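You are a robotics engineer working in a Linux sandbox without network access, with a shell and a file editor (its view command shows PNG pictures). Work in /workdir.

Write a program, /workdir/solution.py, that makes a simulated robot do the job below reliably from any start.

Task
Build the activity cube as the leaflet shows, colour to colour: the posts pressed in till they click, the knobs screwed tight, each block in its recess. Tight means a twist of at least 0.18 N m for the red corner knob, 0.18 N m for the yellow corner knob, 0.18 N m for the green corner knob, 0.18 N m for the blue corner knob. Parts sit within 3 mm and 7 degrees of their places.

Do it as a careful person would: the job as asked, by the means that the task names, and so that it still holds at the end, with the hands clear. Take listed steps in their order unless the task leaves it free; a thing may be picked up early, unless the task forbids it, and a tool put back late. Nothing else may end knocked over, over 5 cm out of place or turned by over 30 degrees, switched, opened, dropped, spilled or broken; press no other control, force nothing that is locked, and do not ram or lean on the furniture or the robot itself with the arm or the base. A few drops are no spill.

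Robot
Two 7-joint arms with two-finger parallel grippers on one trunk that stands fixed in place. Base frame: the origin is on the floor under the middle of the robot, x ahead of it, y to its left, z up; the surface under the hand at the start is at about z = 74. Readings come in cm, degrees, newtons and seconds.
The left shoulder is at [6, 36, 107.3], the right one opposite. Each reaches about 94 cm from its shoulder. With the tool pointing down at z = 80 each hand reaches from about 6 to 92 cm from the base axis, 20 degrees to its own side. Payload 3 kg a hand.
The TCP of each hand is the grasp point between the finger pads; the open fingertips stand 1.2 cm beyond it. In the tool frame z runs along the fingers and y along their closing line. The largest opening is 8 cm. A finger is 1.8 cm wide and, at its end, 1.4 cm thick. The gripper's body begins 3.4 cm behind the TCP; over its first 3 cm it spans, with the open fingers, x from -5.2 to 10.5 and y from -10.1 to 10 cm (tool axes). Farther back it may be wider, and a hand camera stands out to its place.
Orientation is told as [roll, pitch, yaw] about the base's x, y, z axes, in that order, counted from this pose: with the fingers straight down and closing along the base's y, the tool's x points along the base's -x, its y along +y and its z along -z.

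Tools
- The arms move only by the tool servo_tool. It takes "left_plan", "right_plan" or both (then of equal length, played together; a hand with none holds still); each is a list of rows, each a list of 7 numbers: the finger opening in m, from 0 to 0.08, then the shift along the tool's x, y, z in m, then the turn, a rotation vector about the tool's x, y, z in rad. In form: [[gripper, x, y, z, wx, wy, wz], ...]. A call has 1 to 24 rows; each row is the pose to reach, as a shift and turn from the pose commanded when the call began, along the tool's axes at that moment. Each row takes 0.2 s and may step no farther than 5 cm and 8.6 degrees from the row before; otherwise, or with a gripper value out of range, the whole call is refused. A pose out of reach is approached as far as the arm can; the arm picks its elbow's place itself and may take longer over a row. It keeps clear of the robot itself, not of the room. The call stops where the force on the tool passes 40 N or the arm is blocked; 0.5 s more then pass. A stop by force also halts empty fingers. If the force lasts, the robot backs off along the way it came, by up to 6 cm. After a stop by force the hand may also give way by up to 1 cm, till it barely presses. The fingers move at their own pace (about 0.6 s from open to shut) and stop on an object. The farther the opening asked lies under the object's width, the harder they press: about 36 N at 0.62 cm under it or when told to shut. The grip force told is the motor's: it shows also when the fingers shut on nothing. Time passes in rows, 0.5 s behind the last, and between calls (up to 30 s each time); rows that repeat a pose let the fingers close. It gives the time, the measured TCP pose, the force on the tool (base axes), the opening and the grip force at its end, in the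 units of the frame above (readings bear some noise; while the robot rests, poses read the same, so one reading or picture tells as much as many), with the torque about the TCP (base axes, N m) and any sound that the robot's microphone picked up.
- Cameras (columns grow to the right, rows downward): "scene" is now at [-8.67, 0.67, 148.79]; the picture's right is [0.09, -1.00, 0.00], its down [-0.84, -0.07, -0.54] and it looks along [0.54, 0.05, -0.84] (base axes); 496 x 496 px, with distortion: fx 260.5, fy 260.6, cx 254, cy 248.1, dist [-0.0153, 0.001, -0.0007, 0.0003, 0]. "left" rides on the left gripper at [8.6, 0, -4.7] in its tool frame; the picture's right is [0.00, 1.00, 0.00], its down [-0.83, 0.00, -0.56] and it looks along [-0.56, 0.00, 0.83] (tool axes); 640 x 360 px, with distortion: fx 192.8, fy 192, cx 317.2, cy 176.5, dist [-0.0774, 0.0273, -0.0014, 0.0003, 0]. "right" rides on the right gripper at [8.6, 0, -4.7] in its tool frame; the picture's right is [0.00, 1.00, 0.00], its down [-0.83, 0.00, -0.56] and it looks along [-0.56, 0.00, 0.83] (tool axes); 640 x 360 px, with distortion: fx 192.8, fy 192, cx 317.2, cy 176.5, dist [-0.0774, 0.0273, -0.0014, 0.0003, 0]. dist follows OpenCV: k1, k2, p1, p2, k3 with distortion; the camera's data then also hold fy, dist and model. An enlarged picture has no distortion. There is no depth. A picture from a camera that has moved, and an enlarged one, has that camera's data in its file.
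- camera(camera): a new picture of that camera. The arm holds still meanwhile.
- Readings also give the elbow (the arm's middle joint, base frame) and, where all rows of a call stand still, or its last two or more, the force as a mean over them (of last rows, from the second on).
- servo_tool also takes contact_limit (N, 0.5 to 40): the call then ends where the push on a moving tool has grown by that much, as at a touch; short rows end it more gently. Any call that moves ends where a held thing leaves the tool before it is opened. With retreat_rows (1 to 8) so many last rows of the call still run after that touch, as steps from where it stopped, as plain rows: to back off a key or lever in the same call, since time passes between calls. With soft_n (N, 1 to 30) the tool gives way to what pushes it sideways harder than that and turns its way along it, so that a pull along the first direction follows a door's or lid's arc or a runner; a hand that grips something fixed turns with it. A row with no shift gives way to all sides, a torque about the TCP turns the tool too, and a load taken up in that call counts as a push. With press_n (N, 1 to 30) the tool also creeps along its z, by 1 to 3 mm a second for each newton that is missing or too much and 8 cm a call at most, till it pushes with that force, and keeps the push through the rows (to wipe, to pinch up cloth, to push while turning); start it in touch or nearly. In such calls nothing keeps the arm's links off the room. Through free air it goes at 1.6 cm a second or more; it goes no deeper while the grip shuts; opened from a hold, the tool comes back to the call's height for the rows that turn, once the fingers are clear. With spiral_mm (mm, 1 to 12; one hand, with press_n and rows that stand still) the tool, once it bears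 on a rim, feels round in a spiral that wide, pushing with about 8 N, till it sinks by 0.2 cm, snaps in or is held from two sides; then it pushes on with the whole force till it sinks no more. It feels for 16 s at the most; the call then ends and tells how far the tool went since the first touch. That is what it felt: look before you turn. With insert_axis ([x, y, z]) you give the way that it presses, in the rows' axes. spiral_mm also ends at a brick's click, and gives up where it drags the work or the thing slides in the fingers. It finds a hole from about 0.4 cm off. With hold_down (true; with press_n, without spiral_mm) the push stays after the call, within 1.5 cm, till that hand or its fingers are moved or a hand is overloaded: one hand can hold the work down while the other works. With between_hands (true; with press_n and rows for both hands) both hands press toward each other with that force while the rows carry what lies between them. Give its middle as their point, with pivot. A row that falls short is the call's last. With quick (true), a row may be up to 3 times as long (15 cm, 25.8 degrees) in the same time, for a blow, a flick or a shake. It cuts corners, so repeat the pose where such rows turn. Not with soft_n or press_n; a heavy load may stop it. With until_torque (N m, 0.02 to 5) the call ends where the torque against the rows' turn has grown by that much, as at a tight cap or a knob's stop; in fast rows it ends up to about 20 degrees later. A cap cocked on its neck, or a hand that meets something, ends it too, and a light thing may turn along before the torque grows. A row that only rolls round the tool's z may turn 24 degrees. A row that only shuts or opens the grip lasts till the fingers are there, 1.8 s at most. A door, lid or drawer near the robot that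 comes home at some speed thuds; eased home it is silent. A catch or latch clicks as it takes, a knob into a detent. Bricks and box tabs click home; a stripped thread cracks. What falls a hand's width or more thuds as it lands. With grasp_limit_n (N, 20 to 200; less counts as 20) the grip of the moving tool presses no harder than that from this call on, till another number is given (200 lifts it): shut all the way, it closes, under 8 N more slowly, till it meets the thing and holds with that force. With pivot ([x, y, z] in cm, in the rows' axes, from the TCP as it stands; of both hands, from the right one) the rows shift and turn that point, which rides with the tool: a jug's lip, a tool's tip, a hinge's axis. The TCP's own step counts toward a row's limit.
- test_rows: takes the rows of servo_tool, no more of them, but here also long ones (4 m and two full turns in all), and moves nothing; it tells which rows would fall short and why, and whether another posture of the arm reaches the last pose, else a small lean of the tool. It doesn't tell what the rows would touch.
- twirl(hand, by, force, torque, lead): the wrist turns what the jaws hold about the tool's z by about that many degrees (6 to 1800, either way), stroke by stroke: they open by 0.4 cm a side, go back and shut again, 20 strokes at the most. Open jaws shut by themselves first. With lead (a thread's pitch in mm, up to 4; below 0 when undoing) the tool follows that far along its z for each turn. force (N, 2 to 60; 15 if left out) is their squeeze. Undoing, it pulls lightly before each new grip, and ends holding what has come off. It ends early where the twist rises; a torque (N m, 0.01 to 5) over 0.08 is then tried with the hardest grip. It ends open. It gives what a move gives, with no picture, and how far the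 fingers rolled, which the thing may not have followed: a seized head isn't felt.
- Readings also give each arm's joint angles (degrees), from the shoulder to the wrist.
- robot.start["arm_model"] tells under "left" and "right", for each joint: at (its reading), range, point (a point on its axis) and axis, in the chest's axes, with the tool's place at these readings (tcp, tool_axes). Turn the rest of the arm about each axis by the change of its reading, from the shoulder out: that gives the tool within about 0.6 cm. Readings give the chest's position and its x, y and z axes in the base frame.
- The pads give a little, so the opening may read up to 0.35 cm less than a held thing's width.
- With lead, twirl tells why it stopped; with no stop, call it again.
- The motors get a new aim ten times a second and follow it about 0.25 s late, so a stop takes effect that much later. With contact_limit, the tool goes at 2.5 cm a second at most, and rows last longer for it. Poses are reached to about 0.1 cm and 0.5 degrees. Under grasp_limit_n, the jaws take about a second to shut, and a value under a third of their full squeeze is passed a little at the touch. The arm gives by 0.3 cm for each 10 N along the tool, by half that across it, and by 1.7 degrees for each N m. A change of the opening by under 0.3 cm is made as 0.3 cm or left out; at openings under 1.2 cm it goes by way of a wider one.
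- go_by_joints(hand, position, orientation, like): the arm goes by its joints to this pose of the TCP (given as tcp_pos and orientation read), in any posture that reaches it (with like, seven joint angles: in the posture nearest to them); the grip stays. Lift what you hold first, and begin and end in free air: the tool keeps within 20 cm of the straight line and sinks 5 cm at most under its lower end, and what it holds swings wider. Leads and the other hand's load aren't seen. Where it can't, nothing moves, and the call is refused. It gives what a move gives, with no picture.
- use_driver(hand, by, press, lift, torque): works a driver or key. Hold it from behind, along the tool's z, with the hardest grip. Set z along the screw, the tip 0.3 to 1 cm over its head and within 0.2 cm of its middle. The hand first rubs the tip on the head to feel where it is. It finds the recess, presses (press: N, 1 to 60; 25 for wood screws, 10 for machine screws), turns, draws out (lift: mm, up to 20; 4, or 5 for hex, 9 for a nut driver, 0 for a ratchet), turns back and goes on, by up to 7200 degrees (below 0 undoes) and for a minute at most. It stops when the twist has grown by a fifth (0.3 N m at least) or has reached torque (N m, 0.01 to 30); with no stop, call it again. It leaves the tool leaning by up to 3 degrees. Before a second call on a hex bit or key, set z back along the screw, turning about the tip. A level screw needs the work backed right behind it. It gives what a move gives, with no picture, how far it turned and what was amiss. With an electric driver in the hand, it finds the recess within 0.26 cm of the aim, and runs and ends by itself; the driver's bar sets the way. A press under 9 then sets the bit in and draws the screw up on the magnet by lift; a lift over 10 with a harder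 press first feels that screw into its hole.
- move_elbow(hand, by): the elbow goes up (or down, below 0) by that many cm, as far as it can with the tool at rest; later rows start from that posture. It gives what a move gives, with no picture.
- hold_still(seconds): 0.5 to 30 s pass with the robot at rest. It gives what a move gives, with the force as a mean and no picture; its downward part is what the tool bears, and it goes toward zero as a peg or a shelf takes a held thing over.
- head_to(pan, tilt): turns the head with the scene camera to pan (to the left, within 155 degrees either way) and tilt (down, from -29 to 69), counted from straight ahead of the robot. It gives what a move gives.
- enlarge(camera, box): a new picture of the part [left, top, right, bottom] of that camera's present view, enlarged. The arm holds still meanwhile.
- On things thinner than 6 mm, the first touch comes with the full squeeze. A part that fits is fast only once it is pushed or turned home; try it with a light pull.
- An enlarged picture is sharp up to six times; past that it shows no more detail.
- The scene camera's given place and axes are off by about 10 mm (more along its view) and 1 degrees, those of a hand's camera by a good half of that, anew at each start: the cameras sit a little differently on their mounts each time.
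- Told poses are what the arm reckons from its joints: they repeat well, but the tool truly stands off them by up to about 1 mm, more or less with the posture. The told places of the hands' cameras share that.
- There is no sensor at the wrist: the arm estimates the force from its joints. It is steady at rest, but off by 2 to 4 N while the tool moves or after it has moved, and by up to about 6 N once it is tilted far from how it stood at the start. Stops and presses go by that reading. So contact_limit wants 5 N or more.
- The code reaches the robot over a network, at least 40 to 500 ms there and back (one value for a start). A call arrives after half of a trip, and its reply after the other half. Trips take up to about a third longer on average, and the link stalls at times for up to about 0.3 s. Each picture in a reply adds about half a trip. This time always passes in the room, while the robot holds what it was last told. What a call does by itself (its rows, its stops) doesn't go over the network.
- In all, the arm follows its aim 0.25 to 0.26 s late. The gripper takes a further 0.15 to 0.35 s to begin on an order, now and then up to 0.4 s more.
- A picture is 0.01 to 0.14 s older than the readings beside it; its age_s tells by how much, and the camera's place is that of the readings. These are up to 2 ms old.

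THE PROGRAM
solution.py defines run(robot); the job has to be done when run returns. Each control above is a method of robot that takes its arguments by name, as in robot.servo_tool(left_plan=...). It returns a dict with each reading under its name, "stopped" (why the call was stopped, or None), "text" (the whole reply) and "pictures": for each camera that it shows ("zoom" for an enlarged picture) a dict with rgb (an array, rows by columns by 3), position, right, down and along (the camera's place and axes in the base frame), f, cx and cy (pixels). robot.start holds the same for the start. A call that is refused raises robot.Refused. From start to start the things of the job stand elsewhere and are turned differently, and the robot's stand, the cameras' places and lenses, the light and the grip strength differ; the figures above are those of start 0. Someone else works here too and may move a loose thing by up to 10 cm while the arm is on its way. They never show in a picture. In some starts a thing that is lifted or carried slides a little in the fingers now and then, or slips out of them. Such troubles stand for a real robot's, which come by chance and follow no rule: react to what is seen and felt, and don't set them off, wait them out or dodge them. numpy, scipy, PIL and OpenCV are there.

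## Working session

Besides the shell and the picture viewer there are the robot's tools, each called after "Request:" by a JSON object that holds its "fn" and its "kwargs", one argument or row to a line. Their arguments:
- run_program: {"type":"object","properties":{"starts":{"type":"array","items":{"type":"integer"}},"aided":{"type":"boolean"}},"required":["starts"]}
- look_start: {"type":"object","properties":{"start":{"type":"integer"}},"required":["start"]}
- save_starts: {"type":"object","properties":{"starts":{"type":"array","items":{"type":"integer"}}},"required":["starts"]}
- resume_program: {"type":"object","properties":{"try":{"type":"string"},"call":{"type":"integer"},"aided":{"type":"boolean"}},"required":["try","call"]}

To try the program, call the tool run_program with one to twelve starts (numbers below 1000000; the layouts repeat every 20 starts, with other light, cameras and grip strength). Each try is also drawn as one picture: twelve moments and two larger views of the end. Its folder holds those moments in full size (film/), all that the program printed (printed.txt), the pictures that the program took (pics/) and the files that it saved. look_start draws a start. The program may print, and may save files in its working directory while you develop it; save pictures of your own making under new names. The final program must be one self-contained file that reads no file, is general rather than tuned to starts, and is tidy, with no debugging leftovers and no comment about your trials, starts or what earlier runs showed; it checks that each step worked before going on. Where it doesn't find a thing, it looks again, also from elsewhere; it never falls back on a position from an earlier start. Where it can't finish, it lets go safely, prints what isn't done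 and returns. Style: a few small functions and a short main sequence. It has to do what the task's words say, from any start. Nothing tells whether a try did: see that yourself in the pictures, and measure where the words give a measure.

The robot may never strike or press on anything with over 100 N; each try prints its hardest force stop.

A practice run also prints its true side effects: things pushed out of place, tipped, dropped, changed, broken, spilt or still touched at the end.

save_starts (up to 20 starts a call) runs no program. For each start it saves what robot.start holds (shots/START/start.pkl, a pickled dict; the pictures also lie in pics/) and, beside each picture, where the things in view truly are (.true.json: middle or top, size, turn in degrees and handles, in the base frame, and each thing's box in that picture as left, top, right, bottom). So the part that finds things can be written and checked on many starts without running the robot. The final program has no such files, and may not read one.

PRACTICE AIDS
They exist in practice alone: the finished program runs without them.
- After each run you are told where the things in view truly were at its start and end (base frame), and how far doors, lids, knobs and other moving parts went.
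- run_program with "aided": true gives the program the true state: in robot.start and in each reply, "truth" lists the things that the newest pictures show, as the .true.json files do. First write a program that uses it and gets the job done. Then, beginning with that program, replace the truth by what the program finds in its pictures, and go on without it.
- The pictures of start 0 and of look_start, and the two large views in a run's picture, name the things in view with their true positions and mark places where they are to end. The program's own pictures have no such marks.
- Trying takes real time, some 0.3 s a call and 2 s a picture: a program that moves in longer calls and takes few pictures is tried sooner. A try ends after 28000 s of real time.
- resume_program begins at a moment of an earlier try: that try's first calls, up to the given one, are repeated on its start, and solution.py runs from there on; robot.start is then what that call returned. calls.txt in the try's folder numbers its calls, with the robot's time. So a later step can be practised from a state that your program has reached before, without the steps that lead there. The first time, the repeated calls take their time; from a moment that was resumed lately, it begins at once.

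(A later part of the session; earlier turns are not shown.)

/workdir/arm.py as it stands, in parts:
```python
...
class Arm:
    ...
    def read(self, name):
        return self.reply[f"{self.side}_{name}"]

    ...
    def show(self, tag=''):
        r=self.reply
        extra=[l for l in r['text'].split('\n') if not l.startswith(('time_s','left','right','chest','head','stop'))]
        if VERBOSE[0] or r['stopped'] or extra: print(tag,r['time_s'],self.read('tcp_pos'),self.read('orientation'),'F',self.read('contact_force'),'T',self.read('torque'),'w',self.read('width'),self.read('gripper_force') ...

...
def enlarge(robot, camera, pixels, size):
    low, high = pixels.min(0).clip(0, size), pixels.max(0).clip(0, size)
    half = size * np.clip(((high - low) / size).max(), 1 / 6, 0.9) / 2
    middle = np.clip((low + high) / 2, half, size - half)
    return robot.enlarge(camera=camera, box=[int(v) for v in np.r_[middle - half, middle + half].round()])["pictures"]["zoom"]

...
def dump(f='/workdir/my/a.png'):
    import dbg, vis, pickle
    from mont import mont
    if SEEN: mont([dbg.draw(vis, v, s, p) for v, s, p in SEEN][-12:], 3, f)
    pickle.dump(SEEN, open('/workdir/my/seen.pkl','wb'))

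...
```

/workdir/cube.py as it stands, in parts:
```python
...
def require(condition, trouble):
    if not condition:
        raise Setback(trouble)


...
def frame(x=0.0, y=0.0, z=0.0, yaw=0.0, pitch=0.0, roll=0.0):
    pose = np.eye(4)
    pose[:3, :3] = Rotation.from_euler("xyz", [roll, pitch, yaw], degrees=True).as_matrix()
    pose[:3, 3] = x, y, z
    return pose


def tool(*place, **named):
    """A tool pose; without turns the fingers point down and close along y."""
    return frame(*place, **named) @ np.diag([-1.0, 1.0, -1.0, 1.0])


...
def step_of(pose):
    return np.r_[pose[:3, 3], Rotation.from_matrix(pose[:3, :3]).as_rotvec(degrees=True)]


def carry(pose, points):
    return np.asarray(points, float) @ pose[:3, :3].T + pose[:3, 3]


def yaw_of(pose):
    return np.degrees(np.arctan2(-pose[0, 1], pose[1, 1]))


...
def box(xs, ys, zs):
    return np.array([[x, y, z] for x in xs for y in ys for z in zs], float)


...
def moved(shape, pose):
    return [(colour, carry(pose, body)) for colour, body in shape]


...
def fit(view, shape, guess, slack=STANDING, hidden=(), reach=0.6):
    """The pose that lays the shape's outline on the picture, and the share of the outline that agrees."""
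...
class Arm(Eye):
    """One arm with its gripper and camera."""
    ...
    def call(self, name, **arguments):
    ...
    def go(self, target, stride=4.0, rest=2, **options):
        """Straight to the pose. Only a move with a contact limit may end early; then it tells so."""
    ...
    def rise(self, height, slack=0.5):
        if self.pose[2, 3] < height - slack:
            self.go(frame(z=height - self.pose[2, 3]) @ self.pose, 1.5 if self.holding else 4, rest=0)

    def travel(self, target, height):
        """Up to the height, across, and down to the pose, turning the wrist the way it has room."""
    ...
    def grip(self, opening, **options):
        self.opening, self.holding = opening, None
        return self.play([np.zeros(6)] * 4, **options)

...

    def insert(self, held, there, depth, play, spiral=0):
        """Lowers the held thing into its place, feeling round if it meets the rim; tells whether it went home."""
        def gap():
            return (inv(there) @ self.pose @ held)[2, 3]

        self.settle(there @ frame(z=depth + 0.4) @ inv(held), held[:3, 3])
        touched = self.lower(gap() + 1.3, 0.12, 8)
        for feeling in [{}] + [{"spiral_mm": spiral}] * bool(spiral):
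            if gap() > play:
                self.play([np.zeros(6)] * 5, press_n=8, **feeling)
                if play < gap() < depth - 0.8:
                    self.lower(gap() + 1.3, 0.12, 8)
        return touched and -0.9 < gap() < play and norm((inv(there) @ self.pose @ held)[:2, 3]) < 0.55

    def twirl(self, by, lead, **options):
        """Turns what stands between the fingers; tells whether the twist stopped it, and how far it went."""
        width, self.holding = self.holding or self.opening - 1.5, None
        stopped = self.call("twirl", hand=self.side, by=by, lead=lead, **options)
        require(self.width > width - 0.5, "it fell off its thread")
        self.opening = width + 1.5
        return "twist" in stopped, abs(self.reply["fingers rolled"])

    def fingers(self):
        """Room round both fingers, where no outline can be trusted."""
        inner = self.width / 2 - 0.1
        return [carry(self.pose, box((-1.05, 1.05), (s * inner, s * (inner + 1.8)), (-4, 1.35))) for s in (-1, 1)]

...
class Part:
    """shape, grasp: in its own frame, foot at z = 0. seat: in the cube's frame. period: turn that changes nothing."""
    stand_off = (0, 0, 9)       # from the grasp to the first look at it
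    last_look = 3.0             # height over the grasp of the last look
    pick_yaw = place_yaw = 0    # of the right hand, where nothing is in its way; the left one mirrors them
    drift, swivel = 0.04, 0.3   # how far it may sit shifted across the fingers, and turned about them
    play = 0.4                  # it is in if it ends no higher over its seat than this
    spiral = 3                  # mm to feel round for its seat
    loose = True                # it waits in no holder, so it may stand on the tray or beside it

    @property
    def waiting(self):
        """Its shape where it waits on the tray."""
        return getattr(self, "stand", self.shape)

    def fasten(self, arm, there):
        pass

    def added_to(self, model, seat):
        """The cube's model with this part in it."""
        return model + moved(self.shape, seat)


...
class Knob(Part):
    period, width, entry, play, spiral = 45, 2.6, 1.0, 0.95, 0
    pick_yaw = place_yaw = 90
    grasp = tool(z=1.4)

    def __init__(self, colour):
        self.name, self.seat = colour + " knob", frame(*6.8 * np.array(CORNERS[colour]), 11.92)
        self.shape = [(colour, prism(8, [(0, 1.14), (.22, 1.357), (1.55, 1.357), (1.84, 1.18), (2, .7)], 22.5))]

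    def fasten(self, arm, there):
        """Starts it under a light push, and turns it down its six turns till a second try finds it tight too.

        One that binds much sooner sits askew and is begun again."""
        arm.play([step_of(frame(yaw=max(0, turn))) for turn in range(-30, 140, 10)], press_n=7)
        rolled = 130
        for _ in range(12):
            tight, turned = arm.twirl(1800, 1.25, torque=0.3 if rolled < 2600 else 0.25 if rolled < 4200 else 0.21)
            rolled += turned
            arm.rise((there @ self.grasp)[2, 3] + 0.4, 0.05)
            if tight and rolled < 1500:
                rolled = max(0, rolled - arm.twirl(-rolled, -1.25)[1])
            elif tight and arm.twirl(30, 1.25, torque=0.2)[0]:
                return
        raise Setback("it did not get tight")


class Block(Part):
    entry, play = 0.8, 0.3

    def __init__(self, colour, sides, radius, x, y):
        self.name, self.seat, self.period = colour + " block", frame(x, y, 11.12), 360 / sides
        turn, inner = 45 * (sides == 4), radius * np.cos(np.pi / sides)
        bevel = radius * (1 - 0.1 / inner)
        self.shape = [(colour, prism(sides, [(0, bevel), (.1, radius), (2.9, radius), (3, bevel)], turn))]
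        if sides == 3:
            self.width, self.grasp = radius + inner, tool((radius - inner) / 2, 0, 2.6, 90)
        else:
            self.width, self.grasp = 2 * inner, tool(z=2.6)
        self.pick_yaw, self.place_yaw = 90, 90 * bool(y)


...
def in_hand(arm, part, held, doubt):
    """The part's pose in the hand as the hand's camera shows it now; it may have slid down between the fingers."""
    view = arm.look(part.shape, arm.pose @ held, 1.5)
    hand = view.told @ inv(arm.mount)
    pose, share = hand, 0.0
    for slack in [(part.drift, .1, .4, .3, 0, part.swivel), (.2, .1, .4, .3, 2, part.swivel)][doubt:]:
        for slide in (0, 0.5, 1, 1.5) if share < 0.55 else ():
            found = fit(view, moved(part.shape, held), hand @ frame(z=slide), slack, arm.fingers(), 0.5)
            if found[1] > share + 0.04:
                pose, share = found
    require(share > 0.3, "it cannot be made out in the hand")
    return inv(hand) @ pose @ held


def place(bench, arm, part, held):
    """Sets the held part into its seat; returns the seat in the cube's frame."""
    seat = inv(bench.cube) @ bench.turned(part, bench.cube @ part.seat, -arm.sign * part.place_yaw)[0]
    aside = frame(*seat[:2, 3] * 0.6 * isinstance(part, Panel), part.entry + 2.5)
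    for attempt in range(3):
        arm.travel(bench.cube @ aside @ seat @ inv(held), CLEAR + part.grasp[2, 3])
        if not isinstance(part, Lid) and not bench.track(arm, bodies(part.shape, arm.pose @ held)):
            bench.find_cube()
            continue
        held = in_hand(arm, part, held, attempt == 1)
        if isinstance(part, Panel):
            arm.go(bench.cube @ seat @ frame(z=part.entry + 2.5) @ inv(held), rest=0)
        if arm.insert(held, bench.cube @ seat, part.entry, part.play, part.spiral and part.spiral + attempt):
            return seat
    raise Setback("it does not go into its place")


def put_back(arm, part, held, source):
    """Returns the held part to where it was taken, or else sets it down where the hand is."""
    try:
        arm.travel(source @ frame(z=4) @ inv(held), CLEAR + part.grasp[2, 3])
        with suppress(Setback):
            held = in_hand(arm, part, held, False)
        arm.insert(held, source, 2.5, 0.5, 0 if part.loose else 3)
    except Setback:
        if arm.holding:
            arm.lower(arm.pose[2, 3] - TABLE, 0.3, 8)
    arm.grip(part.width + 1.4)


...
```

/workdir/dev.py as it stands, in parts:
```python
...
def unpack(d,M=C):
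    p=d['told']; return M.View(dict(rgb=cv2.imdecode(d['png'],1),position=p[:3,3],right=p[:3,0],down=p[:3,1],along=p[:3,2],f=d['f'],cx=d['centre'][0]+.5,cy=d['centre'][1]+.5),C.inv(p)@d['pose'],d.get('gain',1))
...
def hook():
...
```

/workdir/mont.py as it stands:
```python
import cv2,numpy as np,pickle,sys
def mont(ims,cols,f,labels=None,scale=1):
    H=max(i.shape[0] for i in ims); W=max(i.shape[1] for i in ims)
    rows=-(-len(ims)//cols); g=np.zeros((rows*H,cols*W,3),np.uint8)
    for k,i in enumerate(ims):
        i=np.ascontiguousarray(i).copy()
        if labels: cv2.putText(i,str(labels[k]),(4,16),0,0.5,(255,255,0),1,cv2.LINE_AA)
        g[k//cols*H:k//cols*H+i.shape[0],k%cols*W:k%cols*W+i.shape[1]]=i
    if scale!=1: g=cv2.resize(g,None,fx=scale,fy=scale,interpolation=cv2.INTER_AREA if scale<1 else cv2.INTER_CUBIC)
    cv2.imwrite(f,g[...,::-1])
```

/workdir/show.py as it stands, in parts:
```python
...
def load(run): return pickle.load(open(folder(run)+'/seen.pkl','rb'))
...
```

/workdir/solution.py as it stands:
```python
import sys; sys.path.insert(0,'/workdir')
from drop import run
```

```bash
cd /workdir
printf "import sys; sys.path.insert(0,'/workdir')\nfrom dev import run\n" > solution.py
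cat show.py; cat > my/pan.py <<'E'
import sys; sys.path.insert(0,'/workdir')
import show,dev,cube as C,numpy as np,pickle
from cube import *
out=[]
for st in (30,34,40,41,42,43,44,45,47,48,49):
    S=show.load(f'28_{st}')
    for i,e in enumerate(S):
        if e['who']=='in_hand' and 'panel' in e['part'] and S[i-1]['who']!='in_hand': out.append((st,i,e))
pickle.dump(out,open('/workdir/my/pan.pkl','wb'))
for st,i,e in out:
    v=dev.unpack(e['view']); r=[]
    for slack in (e['slack'],(.3,.1,.5,.3,4,.3)):
        p,s=fit(v,e['shape'],e['guess'],slack,e['hidden'],.5)
        d=inv(e['guess'])@p; foot=carry(d,[0,0,7.5])-[0,0,7.5]
        r.append(f'foot {foot.round(2)} pitch {step_of(d)[4]:5.1f} {s:.2f}')
    print(st,i,e['part'][:4],' | '.join(r))
E
python my/pan.py
```

```text
"""python show.py RUN[_START] idx idx ... -> my/a.png"""
import sys,glob,pickle,cv2,numpy as np
sys.path.insert(0,'/workdir')
import cube as C, dev
from mont import mont
def folder(run):
    a=str(run).split('_'); return glob.glob(f'/workdir/runs/{int(a[0]):03d}_start'+(a[1] if len(a)>1 else '*'))[0]
def load(run): return pickle.load(open(folder(run)+'/seen.pkl','rb'))
def draw(view,shape,pose,hidden=()):
    im=view.rgb.clip(0,255).astype(np.uint8).copy(); m=C.trace(view,shape,pose,.12,hidden)
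    if len(m)==0: return im
    at=view.project(C.carry(pose,m[:,:3]))[0]; e=np.abs(C.misfit(view,m,pose)); close=.03+view.project(pose[:3,3])[1]/view.f
    for a,k,x in zip(at,m,e): cv2.circle(im,tuple(np.int32(a*8)),8,(255,255,255) if k[7] and x<close else ((0,255,255) if k[7] else (0,0,0)),-1,cv2.LINE_AA,3)
    return im
if __name__=='__main__':
    S=load(sys.argv[1]); I=[int(a) for a in sys.argv[2:]]
    ims=[draw(dev.unpack(S[i]['view']),S[i]['shape'],S[i]['pose'],S[i]['hidden']) for i in I]
    mont(ims,2 if len(I) in(2,4) else 3,'/workdir/my/a.png',[f"{i} {S[i]['who']} {S[i]['part']} {S[i]['share']:.2f}" for i in I],scale=1 if len(I)<5 else .75)
30 51 pink foot [0.07 0.14 0.11] pitch  -0.0 0.89 | foot [0.11 0.14 0.06] pitch   0.6 0.88
30 64 teal foot [0.06 0.15 0.1 ] pitch  -0.0 1.00 | foot [0.07 0.15 0.1 ] pitch  -0.2 1.00
30 75 purp foot [0.07 0.16 0.13] pitch   0.0 1.00 | foot [0.09 0.16 0.12] pitch  -0.1 1.00
30 86 oran foot [0.04 0.14 0.1 ] pitch   0.0 0.87 | foot [0.07 0.14 0.04] pitch   0.7 0.88
34 42 pink foot [ 0.01 -0.03  0.13] pitch  -0.0 0.97 | foot [ 0.01 -0.02  0.14] pitch   0.2 0.97
34 54 teal foot [-0.    0.    0.07] pitch  -0.0 0.82 | foot [0.   0.   0.06] pitch   0.2 0.82
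34 65 purp foot [ 0.01 -0.01  0.09] pitch   0.0 0.82 | foot [ 0.02 -0.01  0.11] pitch   0.4 0.82
34 76 oran foot [-0.   -0.01  0.06] pitch  -0.0 0.72 | foot [-0.01 -0.01  0.06] pitch   0.0 0.71
40 53 pink foot [-0.01  0.01  0.08] pitch  -0.0 0.91 | foot [-0.02  0.01  0.09] pitch  -0.0 0.91
40 67 teal foot [0.01 0.03 0.09] pitch  -0.0 0.92 | foot [0.02 0.03 0.06] pitch   0.4 0.91
40 78 purp foot [-0.01  0.02  0.07] pitch  -0.0 0.91 | foot [-0.01  0.02  0.06] pitch   0.2 0.91
40 89 oran foot [-0.03  0.01  0.08] pitch  -0.0 0.98 | foot [-0.05  0.01  0.09] pitch  -0.0 0.98
41 62 pink foot [-0.02  0.05 -0.15] pitch   0.0 0.86 | foot [-0.04  0.05 -0.1 ] pitch  -0.3 0.85
41 86 teal foot [-0.03  0.06 -0.08] pitch  -0.0 1.00 | foot [-0.06  0.05  0.  ] pitch  -0.2 1.00
41 108 purp foot [-0.03  0.05 -0.19] pitch   0.0 0.97 | foot [-0.08  0.04 -0.06] pitch  -0.2 0.96
41 130 oran foot [-0.02  0.06 -0.15] pitch   0.0 0.88 | foot [-0.05  0.06 -0.08] pitch  -0.4 0.88
42 52 pink foot [-0.03 -0.05  0.03] pitch   0.0 0.77 | foot [-0.12 -0.06  0.03] pitch   0.5 0.88
42 64 teal foot [-0.05 -0.04  0.1 ] pitch   0.0 0.99 | foot [-0.06 -0.04  0.08] pitch   0.4 0.99
42 89 purp foot [-0.02 -0.04  0.39] pitch  -0.0 0.82 | foot [-0.24 -0.06  0.48] pitch  -0.1 1.00
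42 94 purp foot [-0.86 -0.02  0.28] pitch  -4.8 1.00 | foot [-0.88 -0.02  0.32] pitch  -5.4 1.00
42 105 oran foot [-0.02 -0.04  0.02] pitch   0.0 0.74 | foot [-0.14 -0.05  0.04] pitch   0.3 0.87
43 41 pink foot [0.04 0.03 0.13] pitch   0.0 0.85 | foot [0.19 0.02 0.03] pitch   0.7 0.98
43 46 pink foot [ 0.59  0.   -0.45] pitch   3.4 0.61 | foot [ 1.38 -0.01 -0.28] pitch   9.8 0.93
43 51 pink foot [ 0.    0.12 -0.37] pitch   0.0 0.27 | foot [ 0.75  0.11 -0.33] pitch   4.1 0.30
43 189 pink foot [0.   0.07 0.31] pitch   0.0 0.53 | foot [ 1.63  0.03 -0.72] pitch   7.6 0.97
43 198 pink foot [ 0.22  0.16 -0.14] pitch   1.1 0.16 | foot [ 0.69  0.15 -0.27] pitch   4.3 0.16
44 48 pink foot [-0.05 -0.06  0.03] pitch  -0.0 0.90 | foot [-0.07 -0.06  0.04] pitch   0.1 0.89
44 62 teal foot [-0.03 -0.05 -0.02] pitch  -0.0 0.81 | foot [-0.16 -0.05  0.06] pitch  -0.6 0.94
44 74 purp foot [-0.06 -0.06  0.05] pitch  -0.0 0.91 | foot [-0.07 -0.06  0.05] pitch   0.2 0.90
44 85 oran foot [-0.02 -0.07  0.03] pitch  -0.0 0.86 | foot [-0.14 -0.06  0.07] pitch  -0.2 0.99
45 45 pink foot [-0.01 -0.02 -0.  ] pitch  -0.0 0.87 | foot [-0.02 -0.02  0.01] pitch  -0.1 0.87
45 57 teal foot [-0.01  0.02  0.05] pitch  -0.0 0.89 | foot [-0.01  0.02  0.05] pitch  -0.0 0.89
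45 68 purp foot [ 0.02 -0.01  0.13] pitch   0.0 0.89 | foot [ 0.06 -0.01  0.06] pitch   0.8 0.90
45 79 oran foot [-0.02 -0.    0.08] pitch  -0.0 1.00 | foot [-0.03 -0.    0.08] pitch   0.0 1.00
47 40 pink foot [0.05 0.07 0.12] pitch  -0.0 0.96 | foot [0.12 0.07 0.09] pitch   0.1 0.97
47 53 teal foot [0.05 0.07 0.19] pitch  -0.0 0.95 | foot [0.12 0.07 0.15] pitch   0.1 0.96
48 57 pink foot [0.06 0.08 0.1 ] pitch   0.0 0.81 | foot [0.1  0.08 0.08] pitch   0.1 0.76
48 69 teal foot [0.06 0.1  0.06] pitch   0.0 0.97 | foot [0.11 0.1  0.05] pitch  -0.1 0.97
48 103 purp foot [0.05 0.09 0.05] pitch  -0.0 0.99 | foot [0.06 0.09 0.07] pitch  -0.4 0.99
48 125 oran foot [0.06 0.09 0.06] pitch   0.0 0.93 | foot [0.09 0.08 0.03] pitch   0.2 0.92
49 51 pink foot [-0.05 -0.01  0.08] pitch  -0.0 0.96 | foot [-0.1  -0.01  0.1 ] pitch  -0.0 0.97
49 63 teal foot [-0.04 -0.    0.05] pitch  -0.0 0.91 | foot [-0.12  0.    0.11] pitch  -0.4 0.91
49 85 purp foot [-0.05 -0.    0.11] pitch   0.0 0.92 | foot [-0.07 -0.    0.11] pitch   0.1 0.92
49 119 oran foot [-0.04 -0.01  0.11] pitch   0.0 0.99 | foot [-0.04 -0.01  0.09] pitch   0.5 0.99
```

```bash
cd /workdir; python - <<'P'
s=open('cube.py').read()
def rep(a,b,n=1):
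    global s
    assert s.count(a)==n,(a,s.count(a)); s=s.replace(a,b)
rep('''    def insert(self, held, there, depth, play, spiral=0):
        """Lowers the held thing into its place, feeling round if it meets the rim; tells whether it went home."""
''','''    def insert(self, held, there, depth, play, spirals):
        """Lowers the held thing into its place; tells whether it went home.

        If it meets the rim, it is pushed once for each of `spirals`, feeling round by that many mm."""
''')
rep('''        for feeling in [{}] + [{"spiral_mm": spiral}] * bool(spiral):
            if gap() > play:
                self.play([np.zeros(6)] * 5, press_n=8, **feeling)
''','''        for spiral in spirals:
            if gap() > play:
                self.play([np.zeros(6)] * 5, press_n=8, **({"spiral_mm": spiral} if spiral else {}))
''')
rep('''    drift, swivel = 0.04, 0.3   # how far it may sit shifted across the fingers, and turned about them
    play = 0.4                  # it is in if it ends no higher over its seat than this
    spiral = 3                  # mm to feel round for its seat
''','''    drift, swivel = 0.04, 0.3   # how far it may sit shifted across the fingers, and turned about them
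    pivot = 0                   # and how far it may have swung between them
    play = 0.4                  # it is in if it ends no higher over its seat than this
    spirals = (0, 3, 4)         # how it is helped over the rim of its seat
''')
rep('''"loose = 180, 0.6, 8.5, 0.7, False''' [1:],'''loose = 180, 0.6, 8.5, 1.2, False
    drift, pivot, spirals = 0.3, 4, ()''')
rep('''    period, width, entry, play, spiral = 45, 2.6, 1.0, 0.95, 0
''','''    period, width, entry, play, spirals = 45, 2.6, 1.0, 0.95, (0,)
''')
rep(s[s.index('        """Starts it under a light push'):s.index('class Block')],'''        """Starts it under a light push, and turns it down its six turns till a second try finds it tight too.

        One that binds much sooner sits askew and is begun again."""
        arm.play([step_of(frame(yaw=max(0, turn))) for turn in range(-30, 140, 10)], press_n=7)
        rolled, stops, lead = 130, 0, 1.25
        while rolled < 7000 and stops < 3:
            tight, turned = arm.twirl(1800, lead, torque=0.3 if rolled < 2600 else 0.24, force=15 if rolled < 2600 else 40)
            rolled, lead = rolled + max(turned, 200), 0.05
            arm.go(tool(*arm.pose[:2, 3], there[2, 3] + 1.55, arm.easy_yaw))
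            if tight and rolled < 1500:
                arm.twirl(-rolled, -1.25)
                lead = 1.25
            elif tight:
                stops += 1 + 2 * arm.twirl(60, lead, torque=0.2, force=40)[0]
        require(stops, "it did not get tight")


''')
rep(s[s.index('    for slack in [(part.drift'):s.index('    require(share > 0.3, "it cannot')],'''    tight = np.array([part.drift, .1, .4, .3, part.pivot, part.swivel])
    for slack in [tight, np.maximum(tight, (.2, 0, 0, 0, 2, 0))][doubt:]:
        for slide, swing, _ in box((0, .5, 1, 1.5), sorted({0, *part.pivot * np.array([2, -2, 4, -4])}, key=abs), (0,)) if share < 0.55 else ():
            found = fit(view, moved(part.shape, held), hand @ frame(z=slide, pitch=swing), slack, arm.fingers(), 0.5)
            if found[1] > share + 0.04:
                pose, share = found
''')
rep("part.play, part.spiral and part.spiral + attempt)","part.play, part.spirals)")
rep("arm.insert(held, source, 2.5, 0.5, 0 if part.loose else 3)","arm.insert(held, source, 2.7, 0.5, (0,) if part.loose else part.spirals)")
open('cube.py','w').write(s)
P
cat > my/pan2.py <<'E'
import sys; sys.path.insert(0,'/workdir')
import show,dev,cube as C,numpy as np,pickle,time
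from cube import *
for st,i,e in pickle.load(open('/workdir/my/pan.pkl','rb')):
    if st not in (42,43,34,48): continue
    v=dev.unpack(e['view']); r=[]; t=time.time()
    for slide in (0,.5,1,1.5):
      for sw in (0,8,-8,16,-16):
        p,s=fit(v,e['shape'],e['guess']@frame(z=slide,pitch=sw),(.3,.1,.4,.3,4,.3),e['hidden'],.5)
        d=inv(e['guess'])@p; foot=carry(d,[0,0,7.5])-[0,0,7.5]
        r.append((round(s,2),slide,sw,round(foot[0],2),round(foot[2],2),round(step_of(d)[4],1)))
    print(st,i,e['part'][:4],round(time.time()-t,1),*[tuple(map(float,x)) for x in [r[0]]+sorted(r)[::-1][:3]])
E
python my/pan2.py
```

```text
34 42 pink 1.1 (0.97, 0.0, 0.0, 0.01, 0.13, 0.2) (0.97, 1.0, 0.0, -0.05, 0.4, 0.7) (0.97, 0.5, 8.0, -0.02, 0.3, 0.7) (0.97, 0.5, 0.0, -0.02, 0.26, 0.5)
34 54 teal 1.1 (0.82, 0.0, 0.0, 0.0, 0.06, 0.2) (0.82, 0.5, 0.0, -0.0, 0.07, 0.1) (0.82, 0.0, 0.0, 0.0, 0.06, 0.2) (0.81, 0.5, 8.0, 0.0, 0.06, 0.2)
34 65 purp 1.1 (0.82, 0.0, 0.0, 0.02, 0.09, 0.4) (0.82, 0.5, 8.0, -0.02, 0.28, 1.0) (0.82, 0.5, 0.0, -0.02, 0.24, 0.7) (0.82, 0.5, -8.0, -0.01, 0.19, 0.3)
34 76 oran 1.2 (0.71, 0.0, 0.0, -0.0, 0.05, 0.1) (0.72, 0.5, 0.0, -0.01, 0.06, -0.0) (0.71, 1.0, 0.0, -0.02, 0.07, -0.1) (0.71, 1.0, -8.0, -0.02, 0.08, -0.2)
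42 52 pink 1.0 (0.87, 0.0, 0.0, -0.12, 0.03, 0.4) (0.87, 0.5, -8.0, -0.2, 0.17, -1.4) (0.87, 0.0, 0.0, -0.12, 0.03, 0.4) (0.87, 0.0, -8.0, -0.16, 0.1, -0.4)
42 64 teal 1.1 (0.99, 0.0, 0.0, -0.06, 0.08, 0.4) (1.0, 1.5, -8.0, -0.12, 0.2, -1.2) (1.0, 1.0, -8.0, -0.09, 0.14, -0.4) (1.0, 0.5, 0.0, -0.06, 0.09, 0.3)
42 89 purp 1.0 (1.0, 0.0, 0.0, -0.24, 0.47, -0.1) (1.0, 1.5, -8.0, -0.29, 0.57, -1.3) (1.0, 1.0, 0.0, -0.25, 0.5, -0.4) (1.0, 1.0, -8.0, -0.27, 0.54, -0.9)
42 94 purp 1.0 (1.0, 0.0, 0.0, -0.88, 0.31, -5.4) (1.0, 1.0, -8.0, -0.89, 0.35, -6.0) (1.0, 0.5, 0.0, -0.88, 0.32, -5.5) (1.0, 0.5, -8.0, -0.89, 0.34, -5.8)
42 105 oran 1.1 (0.88, 0.0, 0.0, -0.14, 0.05, 0.2) (0.9, 0.5, 0.0, -0.17, 0.08, -0.3) (0.89, 0.0, -8.0, -0.18, 0.1, -0.5) (0.88, 1.0, 0.0, -0.18, 0.11, -0.6)
43 41 pink 1.1 (0.98, 0.0, 0.0, 0.19, 0.03, 0.7) (0.98, 1.0, -8.0, 0.18, 0.06, 0.3) (0.98, 0.5, 8.0, 0.2, 0.02, 0.9) (0.98, 0.5, 0.0, 0.19, 0.03, 0.7)
43 46 pink 1.3 (0.94, 0.0, 0.0, 1.38, -0.28, 9.8) (0.94, 0.5, 0.0, 1.38, -0.27, 9.7) (0.94, 0.0, 0.0, 1.38, -0.28, 9.8) (0.93, 0.5, 8.0, 1.39, -0.29, 9.9)
43 51 pink 1.1 (0.3, 0.0, 0.0, 0.8, -0.27, 4.6) (0.41, 1.0, 16.0, 2.33, 0.36, 17.5) (0.4, 0.5, 8.0, 1.55, 0.1, 11.2) (0.4, 0.0, 16.0, 2.65, -0.56, 19.7)
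43 189 pink 1.1 (0.97, 0.0, 0.0, 1.6, -0.7, 7.5) (0.98, 0.0, 8.0, 1.63, -0.72, 7.7) (0.97, 0.5, 0.0, 1.56, -0.67, 7.4) (0.97, 0.0, 0.0, 1.6, -0.7, 7.5)
43 198 pink 1.3 (0.17, 0.0, 0.0, 0.71, -0.18, 4.4) (0.26, 1.5, 16.0, 2.45, 0.95, 18.8) (0.26, 0.5, 16.0, 2.46, -0.09, 19.0) (0.25, 1.0, 16.0, 2.45, 0.46, 18.7)
48 57 pink 1.0 (0.76, 0.0, 0.0, 0.1, 0.07, 0.1) (0.82, 0.0, -8.0, 0.11, -0.06, -1.0) (0.78, 0.5, 0.0, 0.09, 0.09, -0.1) (0.78, 0.5, -8.0, 0.07, 0.14, -0.6)
48 69 teal 1.0 (0.97, 0.0, 0.0, 0.11, 0.05, -0.1) (0.98, 1.0, -8.0, 0.07, 0.12, -0.9) (0.97, 0.5, 0.0, 0.1, 0.07, -0.3) (0.97, 0.5, -8.0, 0.08, 0.1, -0.6)
48 103 purp 1.0 (0.99, 0.0, 0.0, 0.06, 0.07, -0.4) (0.99, 1.5, -8.0, 0.01, 0.17, -1.6) (0.99, 1.0, -8.0, 0.02, 0.14, -1.2) (0.99, 0.5, 0.0, 0.05, 0.09, -0.5)
48 125 oran 1.1 (0.92, 0.0, 0.0, 0.09, 0.03, 0.2) (0.93, 1.0, -8.0, 0.03, 0.15, -1.1) (0.93, 0.5, 0.0, 0.08, 0.06, -0.0) (0.93, 0.0, 8.0, 0.14, -0.07, 1.4)
```

```bash
cd /workdir; python - <<'P'
s=open('cube.py').read()
def rep(a,b,n=1):
    global s
    assert s.count(a)==n,(a,s.count(a)); s=s.replace(a,b)
rep(s[s.index('        for slide, swing, _ in box'):s.index('            if found[1] > share + 0.04')],'''        for slide in (0, 0.5, 1, 1.5) if share < 0.55 else ():
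            found = fit(view, moved(part.shape, held), hand @ frame(z=slide), slack, arm.fingers(), 0.5)
''')
rep(s[s.index('        rolled, stops, lead = 130'):s.index('class Block')],'''        rolled, stops, lead = 130, 0, 1.25
        for _ in range(10):
            torque, force = (0.3, 15) if rolled < 2600 else (0.25, 40) if rolled < 4200 else (0.2, 40)
            tight, turned = arm.twirl(1800, lead, torque=torque, force=force)
            rolled, lead = rolled + turned, 0.2
            if tight and rolled < 1500:
                rolled, lead = max(0, rolled - arm.twirl(-rolled, -1.25)[1]), 1.25
                continue
            arm.go(tool(*arm.pose[:2, 3], there[2, 3] + 1.5, yaw_of(arm.pose) + 45))
            stops += tight
            if tight and (stops > 1 or arm.twirl(60, lead, torque=0.2, force=40)[0]):
                return
        require(stops, "it did not get tight")


''')
rep('''        self.opening = width + 1.5
        return "twist" in stopped, abs(self.reply["fingers rolled"])
''','''        turned = abs(self.reply["fingers rolled"])
        self.grip(width + 1.5)
        return "twist" in stopped, turned
''')
open('cube.py','w').write(s)
P
cat > exp.py <<'E'
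import sys; sys.path.insert(0,'/workdir')
import numpy as np, cube as C, dev, pickle
from cube import *
def main(robot):
    robot.start['pictures']={s:robot.camera(camera=s)['pictures'][s] for s in ('left','right')}
    a=Arm(robot,'right')
    def T(n='orange'):
        t=[t for t in robot.enlarge(camera='scene',box=[250,130,430,310])['truth']+robot.camera(camera='right')['truth'] if n in t['name']]
        print(n,t and (t[0]['centre'],t[0]['yaw'],t[0]['tilt'],t[0]['foot_top_z']),'w',a.width,a.reply['right_gripper_force'],a.pose[:3,3].round(1)); return t and t[0]
    for limit in (200,20):
        t=T(); 
        if abs(t['tilt']-90)>3: break
        P=frame(*t['centre'],t['yaw']+90)
        hand=P@tool(4.2-1.3,-6.1+1.3,0.3,-45)
        a.opening=7; a.travel(frame(z=3)@hand,90); a.go(hand,.5,contact_limit=10); T()
        a.grip(0,grasp_limit_n=limit); a.grip(0); T()
        print(a.play([step_of(frame(z=-.5*k)) for k in range(1,9)])); T()
        a.call('hold_still',seconds=5); T()
        a.play([step_of(frame(z=.5*k)) for k in range(1,9)]); a.grip(7); a.rise(92)
def run(robot): main(robot)
E
printf "import sys; sys.path.insert(0,'/workdir')\nfrom exp import run\n" > solution.py; tail -3 runs/029_start21/calls.txt
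```

```text
121 240.5 s servo_tool
122 241.4 s go_by_joints
123 241.7 s enlarge
```

Request:
{"fn": "resume_program", "kwargs": {
  "try": "029_start21",
  "call": 123,
  "aided": true
}}

```text
start 21: the program ran to its end; ended at 300 s after 42 calls; force stops 0; side effects: wj raindrop panel on the floor; wj heart panel on the floor; picture: runs/030_start21/film.png
truly, at the start (base frame, cm): cube base middle [55.0, 2.1, 75.0], turned -86.0 degrees; orange sun panel middle [56.8, -20.9, 78.6], turned -90.0 degrees; purple star panel middle [44.4, -20.9, 78.6], turned -90.0 degrees; teal raindrop panel middle [63.0, -20.9, 78.6], turned -90.0 degrees; pink heart panel middle [50.6, -20.9, 78.6], turned -90.0 degrees; cube lid middle [57.9, 29.0, 76.4], turned -90.0 degrees; red round block middle [44.0, 26.2, 75.9], turned -90.0 degrees; blue square block middle [44.0, 37.8, 75.9], turned -90.0 degrees; green triangle block middle [43.7, 32.5, 75.9], turned -60.0 degrees; yellow hexagon block middle [43.9, 20.4, 75.9], turned -90.0 degrees; red corner post middle [50.6, -31.4, 80.4], turned -90.0 degrees; red corner knob middle [56.8, -37.2, 75.4], turned -135.0 degrees; yellow corner post middle [63.0, -31.4, 80.4], turned -90.0 degrees; yellow corner knob middle [44.4, -37.2, 75.4], turned -135.0 degrees; green corner post middle [44.4, -31.4, 80.4], turned -90.0 degrees; green corner knob middle [63.0, -37.2, 75.4], turned -135.0 degrees
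truly, at the end (base frame, cm): cube base middle [55.0, 2.1, 75.0], turned -86.0 degrees; orange sun panel middle [60.9, -20.5, 77.3], turned -88.0 degrees; purple star panel middle [44.8, -21.0, 78.6], turned -89.0 degrees; pink heart panel middle [25.0, -84.8, 0.3], turned -92.0 degrees; cube lid middle [57.9, 29.0, 76.4], turned -90.0 degrees; red round block middle [44.0, 26.2, 75.9], turned -90.0 degrees; blue square block middle [44.0, 37.8, 75.9], turned -90.0 degrees; green triangle block middle [43.7, 32.5, 75.9], turned -60.0 degrees; yellow hexagon block middle [43.9, 20.4, 75.9], turned -90.0 degrees; red corner post middle [51.2, -31.4, 80.4], turned -89.0 degrees; red corner knob middle [57.3, -37.2, 75.4], turned -135.0 degrees; yellow corner post middle [60.3, -31.6, 80.3], turned -89.0 degrees; yellow corner knob middle [44.9, -37.2, 75.4], turned -135.0 degrees; green corner post middle [44.9, -31.5, 80.4], turned -90.0 degrees; green corner knob middle [63.5, -37.1, 75.4], turned -135.0 degrees; blue corner post middle [56.3, -31.7, 80.9], turned -89.0 degrees
orange ([60.9, -20.7, 77.3], -90.0, 90, [77.0, 77.6]) w 4.0 0.1 [ 42. -45. 105.]
orange ([61.3, -20.6, 77.3], -90.0, 90, [77.0, 77.6]) w 7.0 0.1 [ 63.8 -25.5  81.2]
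orange ([61.3, -20.6, 77.3], -90.0, 90, [77.0, 77.6]) w 0.0 31.7 [ 63.8 -25.4  81.2]

orange ([61.3, -20.7, 77.3], -90.0, 90, [77.0, 77.6]) w 0.0 31.7 [ 63.8 -25.3  85. ]
orange ([61.3, -20.7, 77.3], -90.0, 90, [77.0, 77.6]) w 0.0 31.5 [ 63.8 -25.3  85. ]
orange ([61.3, -20.7, 77.3], -90.0, 90, [77.0, 77.6]) w 7.03 0.0 [ 63.6 -25.6  91.8]
orange ([61.0, -20.5, 77.3], -88.0, 90, [77.0, 77.6]) w 7.03 0.1 [ 64.5 -25.3  80.1]
orange ([60.9, -20.5, 77.3], -88.0, 90, [77.0, 77.6]) w 0.0 19.0 [ 64.5 -25.4  80.1]

orange ([60.9, -20.5, 77.3], -88.0, 90, [77.0, 77.6]) w 0.0 19.0 [ 64.5 -25.3  84. ]
orange ([60.9, -20.5, 77.3], -88.0, 90, [77.0, 77.6]) w 0.0 18.9 [ 64.6 -25.3  84. ]
```

```bash
cd /workdir; sed -i 's/hand=P@tool(4.2-1.3,-6.1+1.3,0.3,-45)/hand=P@tool(4.2-1.3,6.1-1.3,0.3,45)/' exp.py
```

```text
(no output)
```

Request:
{"fn": "resume_program", "kwargs": {
  "try": "029_start21",
  "call": 123,
  "aided": true
}}

```text
start 21: the program ran to its end; ended at 301 s after 42 calls; force stops 0; side effects: wj raindrop panel on the floor; wj heart panel on the floor; picture: runs/031_start21/film.png
truly, at the start (base frame, cm): cube base middle [55.0, 2.1, 75.0], turned -86.0 degrees; orange sun panel middle [56.8, -20.9, 78.6], turned -90.0 degrees; purple star panel middle [44.4, -20.9, 78.6], turned -90.0 degrees; teal raindrop panel middle [63.0, -20.9, 78.6], turned -90.0 degrees; pink heart panel middle [50.6, -20.9, 78.6], turned -90.0 degrees; cube lid middle [57.9, 29.0, 76.4], turned -90.0 degrees; red round block middle [44.0, 26.2, 75.9], turned -90.0 degrees; blue square block middle [44.0, 37.8, 75.9], turned -90.0 degrees; green triangle block middle [43.7, 32.5, 75.9], turned -60.0 degrees; yellow hexagon block middle [43.9,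 20.4, 75.9], turned -90.0 degrees; red corner post middle [50.6, -31.4, 80.4], turned -90.0 degrees; red corner knob middle [56.8, -37.2, 75.4], turned -135.0 degrees; yellow corner post middle [63.0, -31.4, 80.4], turned -90.0 degrees; yellow corner knob middle [44.4, -37.2, 75.4], turned -135.0 degrees; green corner post middle [44.4, -31.4, 80.4], turned -90.0 degrees; green corner knob middle [63.0, -37.2, 75.4], turned -135.0 degrees
truly, at the end (base frame, cm): cube base middle [55.0, 2.1, 75.0], turned -86.0 degrees; orange sun panel middle [57.0, -24.8, 77.3], turned -90.0 degrees; purple star panel middle [43.8, -21.3, 78.6], turned -90.0 degrees; pink heart panel middle [25.0, -84.8, 0.3], turned -92.0 degrees; cube lid middle [57.9, 29.0, 76.4], turned -90.0 degrees; red round block middle [44.0, 26.2, 75.9], turned -90.0 degrees; blue square block middle [44.0, 37.8, 75.9], turned -90.0 degrees; green triangle block middle [43.7, 32.5, 75.9], turned -60.0 degrees; yellow hexagon block middle [43.9, 20.4, 75.9], turned -90.0 degrees; red corner post middle [50.0, -31.8, 80.4], turned -89.0 degrees; red corner knob middle [56.2, -37.5, 75.4], turned -135.0 degrees; yellow corner post middle [59.4, -32.0, 80.5], turned -90.0 degrees; yellow corner knob middle [43.8, -37.5, 75.4], turned -135.0 degrees; green corner post middle [43.8, -31.8, 80.4], turned -90.0 degrees; green corner knob middle [62.5, -37.5, 75.4], turned -135.0 degrees; blue corner post middle [55.5, -32.2, 80.6], turned -90.0 degrees
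orange ([60.9, -20.7, 77.3], -90.0, 90, [77.0, 77.6]) w 4.0 0.1 [ 42. -45. 105.]
orange ([60.9, -20.7, 77.3], -90.0, 90, [77.0, 77.6]) w 7.0 0.1 [ 63.8 -15.9  77.6]
orange ([58.7, -23.4, 77.3], -88.0, 90, [77.0, 77.6]) w 0.0 31.7 [ 63.9 -15.9  77.6]

orange ([58.7, -23.4, 77.3], -88.0, 90, [77.0, 77.6]) w 0.0 31.7 [ 63.8 -15.9  81.6]
orange ([58.7, -23.4, 77.3], -88.0, 90, [77.0, 77.6]) w 0.0 31.8 [ 63.8 -15.9  81.6]
orange ([58.7, -23.4, 77.3], -88.0, 90, [77.0, 77.6]) w 7.0 0.0 [ 63.7 -15.8  92.1]
orange ([58.7, -23.4, 77.3], -88.0, 90, [77.0, 77.6]) w 7.0 0.1 [ 61.4 -18.5  77.6]
orange ([57.0, -24.9, 77.3], -89.0, 90, [77.0, 77.6]) w 1.08 17.5 [ 61.4 -18.5  77.6]

orange ([57.0, -24.9, 80.2], -89.0, 86, [78.9, 81.5]) w 1.08 17.5 [ 61.4 -18.5  81.7]
orange ([57.0, -24.9, 80.2], -89.0, 86, [78.9, 81.4]) w 1.08 17.3 [ 61.4 -18.5  81.6]
```

```bash
cd /workdir; cat solution.py; ls runs | tail -4
python -c "import cube"; diff cube.py my/cube_v4.py | head -120
```

```text
import sys; sys.path.insert(0,'/workdir')
from exp import run
029_start8
029_start9
030_start21
031_start21
510,513c510,511
<     def insert(self, held, there, depth, play, spirals):
<         """Lowers the held thing into its place; tells whether it went home.
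< 
<         If it meets the rim, it is pushed once for each of `spirals`, feeling round by that many mm."""
---
>     def insert(self, held, there, depth, play, spiral=0):
>         """Lowers the held thing into its place, feeling round if it meets the rim; tells whether it went home."""
519c517
<         for spiral in spirals:
---
>         for feeling in [{}] + [{"spiral_mm": spiral}] * bool(spiral):
521c519
<                 self.play([np.zeros(6)] * 5, press_n=8, **({"spiral_mm": spiral} if spiral else {}))
---
>                 self.play([np.zeros(6)] * 5, press_n=8, **feeling)
531,533c529,530
<         turned = abs(self.reply["fingers rolled"])
<         self.grip(width + 1.5)
<         return "twist" in stopped, turned
---
>         self.opening = width + 1.5
>         return "twist" in stopped, abs(self.reply["fingers rolled"])
572d568
<     pivot = 0                   # and how far it may have swung between them
574c570
<     spirals = (0, 3, 4)         # how it is helped over the rim of its seat
---
>     spiral = 3                  # mm to feel round for its seat
619,620c615
<     period, width, entry, play, loose = 180, 0.6, 8.5, 1.2, False
<     drift, pivot, spirals = 0.3, 4, ()
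---
>     period, width, entry, play, loose = 180, 0.6, 8.5, 0.7, False
645c640
<     period, width, entry, play, spirals = 45, 2.6, 1.0, 0.95, (0,)
---
>     period, width, entry, play, spiral = 45, 2.6, 1.0, 0.95, 0
658,662c653,657
<         rolled, stops, lead = 130, 0, 1.25
<         for _ in range(10):
<             torque, force = (0.3, 15) if rolled < 2600 else (0.25, 40) if rolled < 4200 else (0.2, 40)
<             tight, turned = arm.twirl(1800, lead, torque=torque, force=force)
<             rolled, lead = rolled + turned, 0.2
---
>         rolled = 130
>         for _ in range(12):
>             tight, turned = arm.twirl(1800, 1.25, torque=0.3 if rolled < 2600 else 0.25 if rolled < 4200 else 0.21)
>             rolled += turned
>             arm.rise((there @ self.grasp)[2, 3] + 0.4, 0.05)
664,668c659,660
<                 rolled, lead = max(0, rolled - arm.twirl(-rolled, -1.25)[1]), 1.25
<                 continue
<             arm.go(tool(*arm.pose[:2, 3], there[2, 3] + 1.5, yaw_of(arm.pose) + 45))
<             stops += tight
<             if tight and (stops > 1 or arm.twirl(60, lead, torque=0.2, force=40)[0]):
---
>                 rolled = max(0, rolled - arm.twirl(-rolled, -1.25)[1])
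>             elif tight and arm.twirl(30, 1.25, torque=0.2)[0]:
670c662
<         require(stops, "it did not get tight")
---
>         raise Setback("it did not get tight")
845,846c837
<     tight = np.array([part.drift, .1, .4, .3, part.pivot, part.swivel])
<     for slack in [tight, np.maximum(tight, (.2, 0, 0, 0, 2, 0))][doubt:]:
---
>     for slack in [(part.drift, .1, .4, .3, 0, part.swivel), (.2, .1, .4, .3, 2, part.swivel)][doubt:]:
867c858
<         if arm.insert(held, bench.cube @ seat, part.entry, part.play, part.spirals):
---
>         if arm.insert(held, bench.cube @ seat, part.entry, part.play, part.spiral and part.spiral + attempt):
878c869
<         arm.insert(held, source, 2.7, 0.5, (0,) if part.loose else part.spirals)
---
>         arm.insert(held, source, 2.5, 0.5, 0 if part.loose else 3)
```

```bash
cd /workdir; cp cube.py my/cube_v5.py; printf "import sys; sys.path.insert(0,'/workdir')\nfrom dev import run\n" > solution.py; python -c "import dev; dev.hook()"
```

```text
(no output)
```

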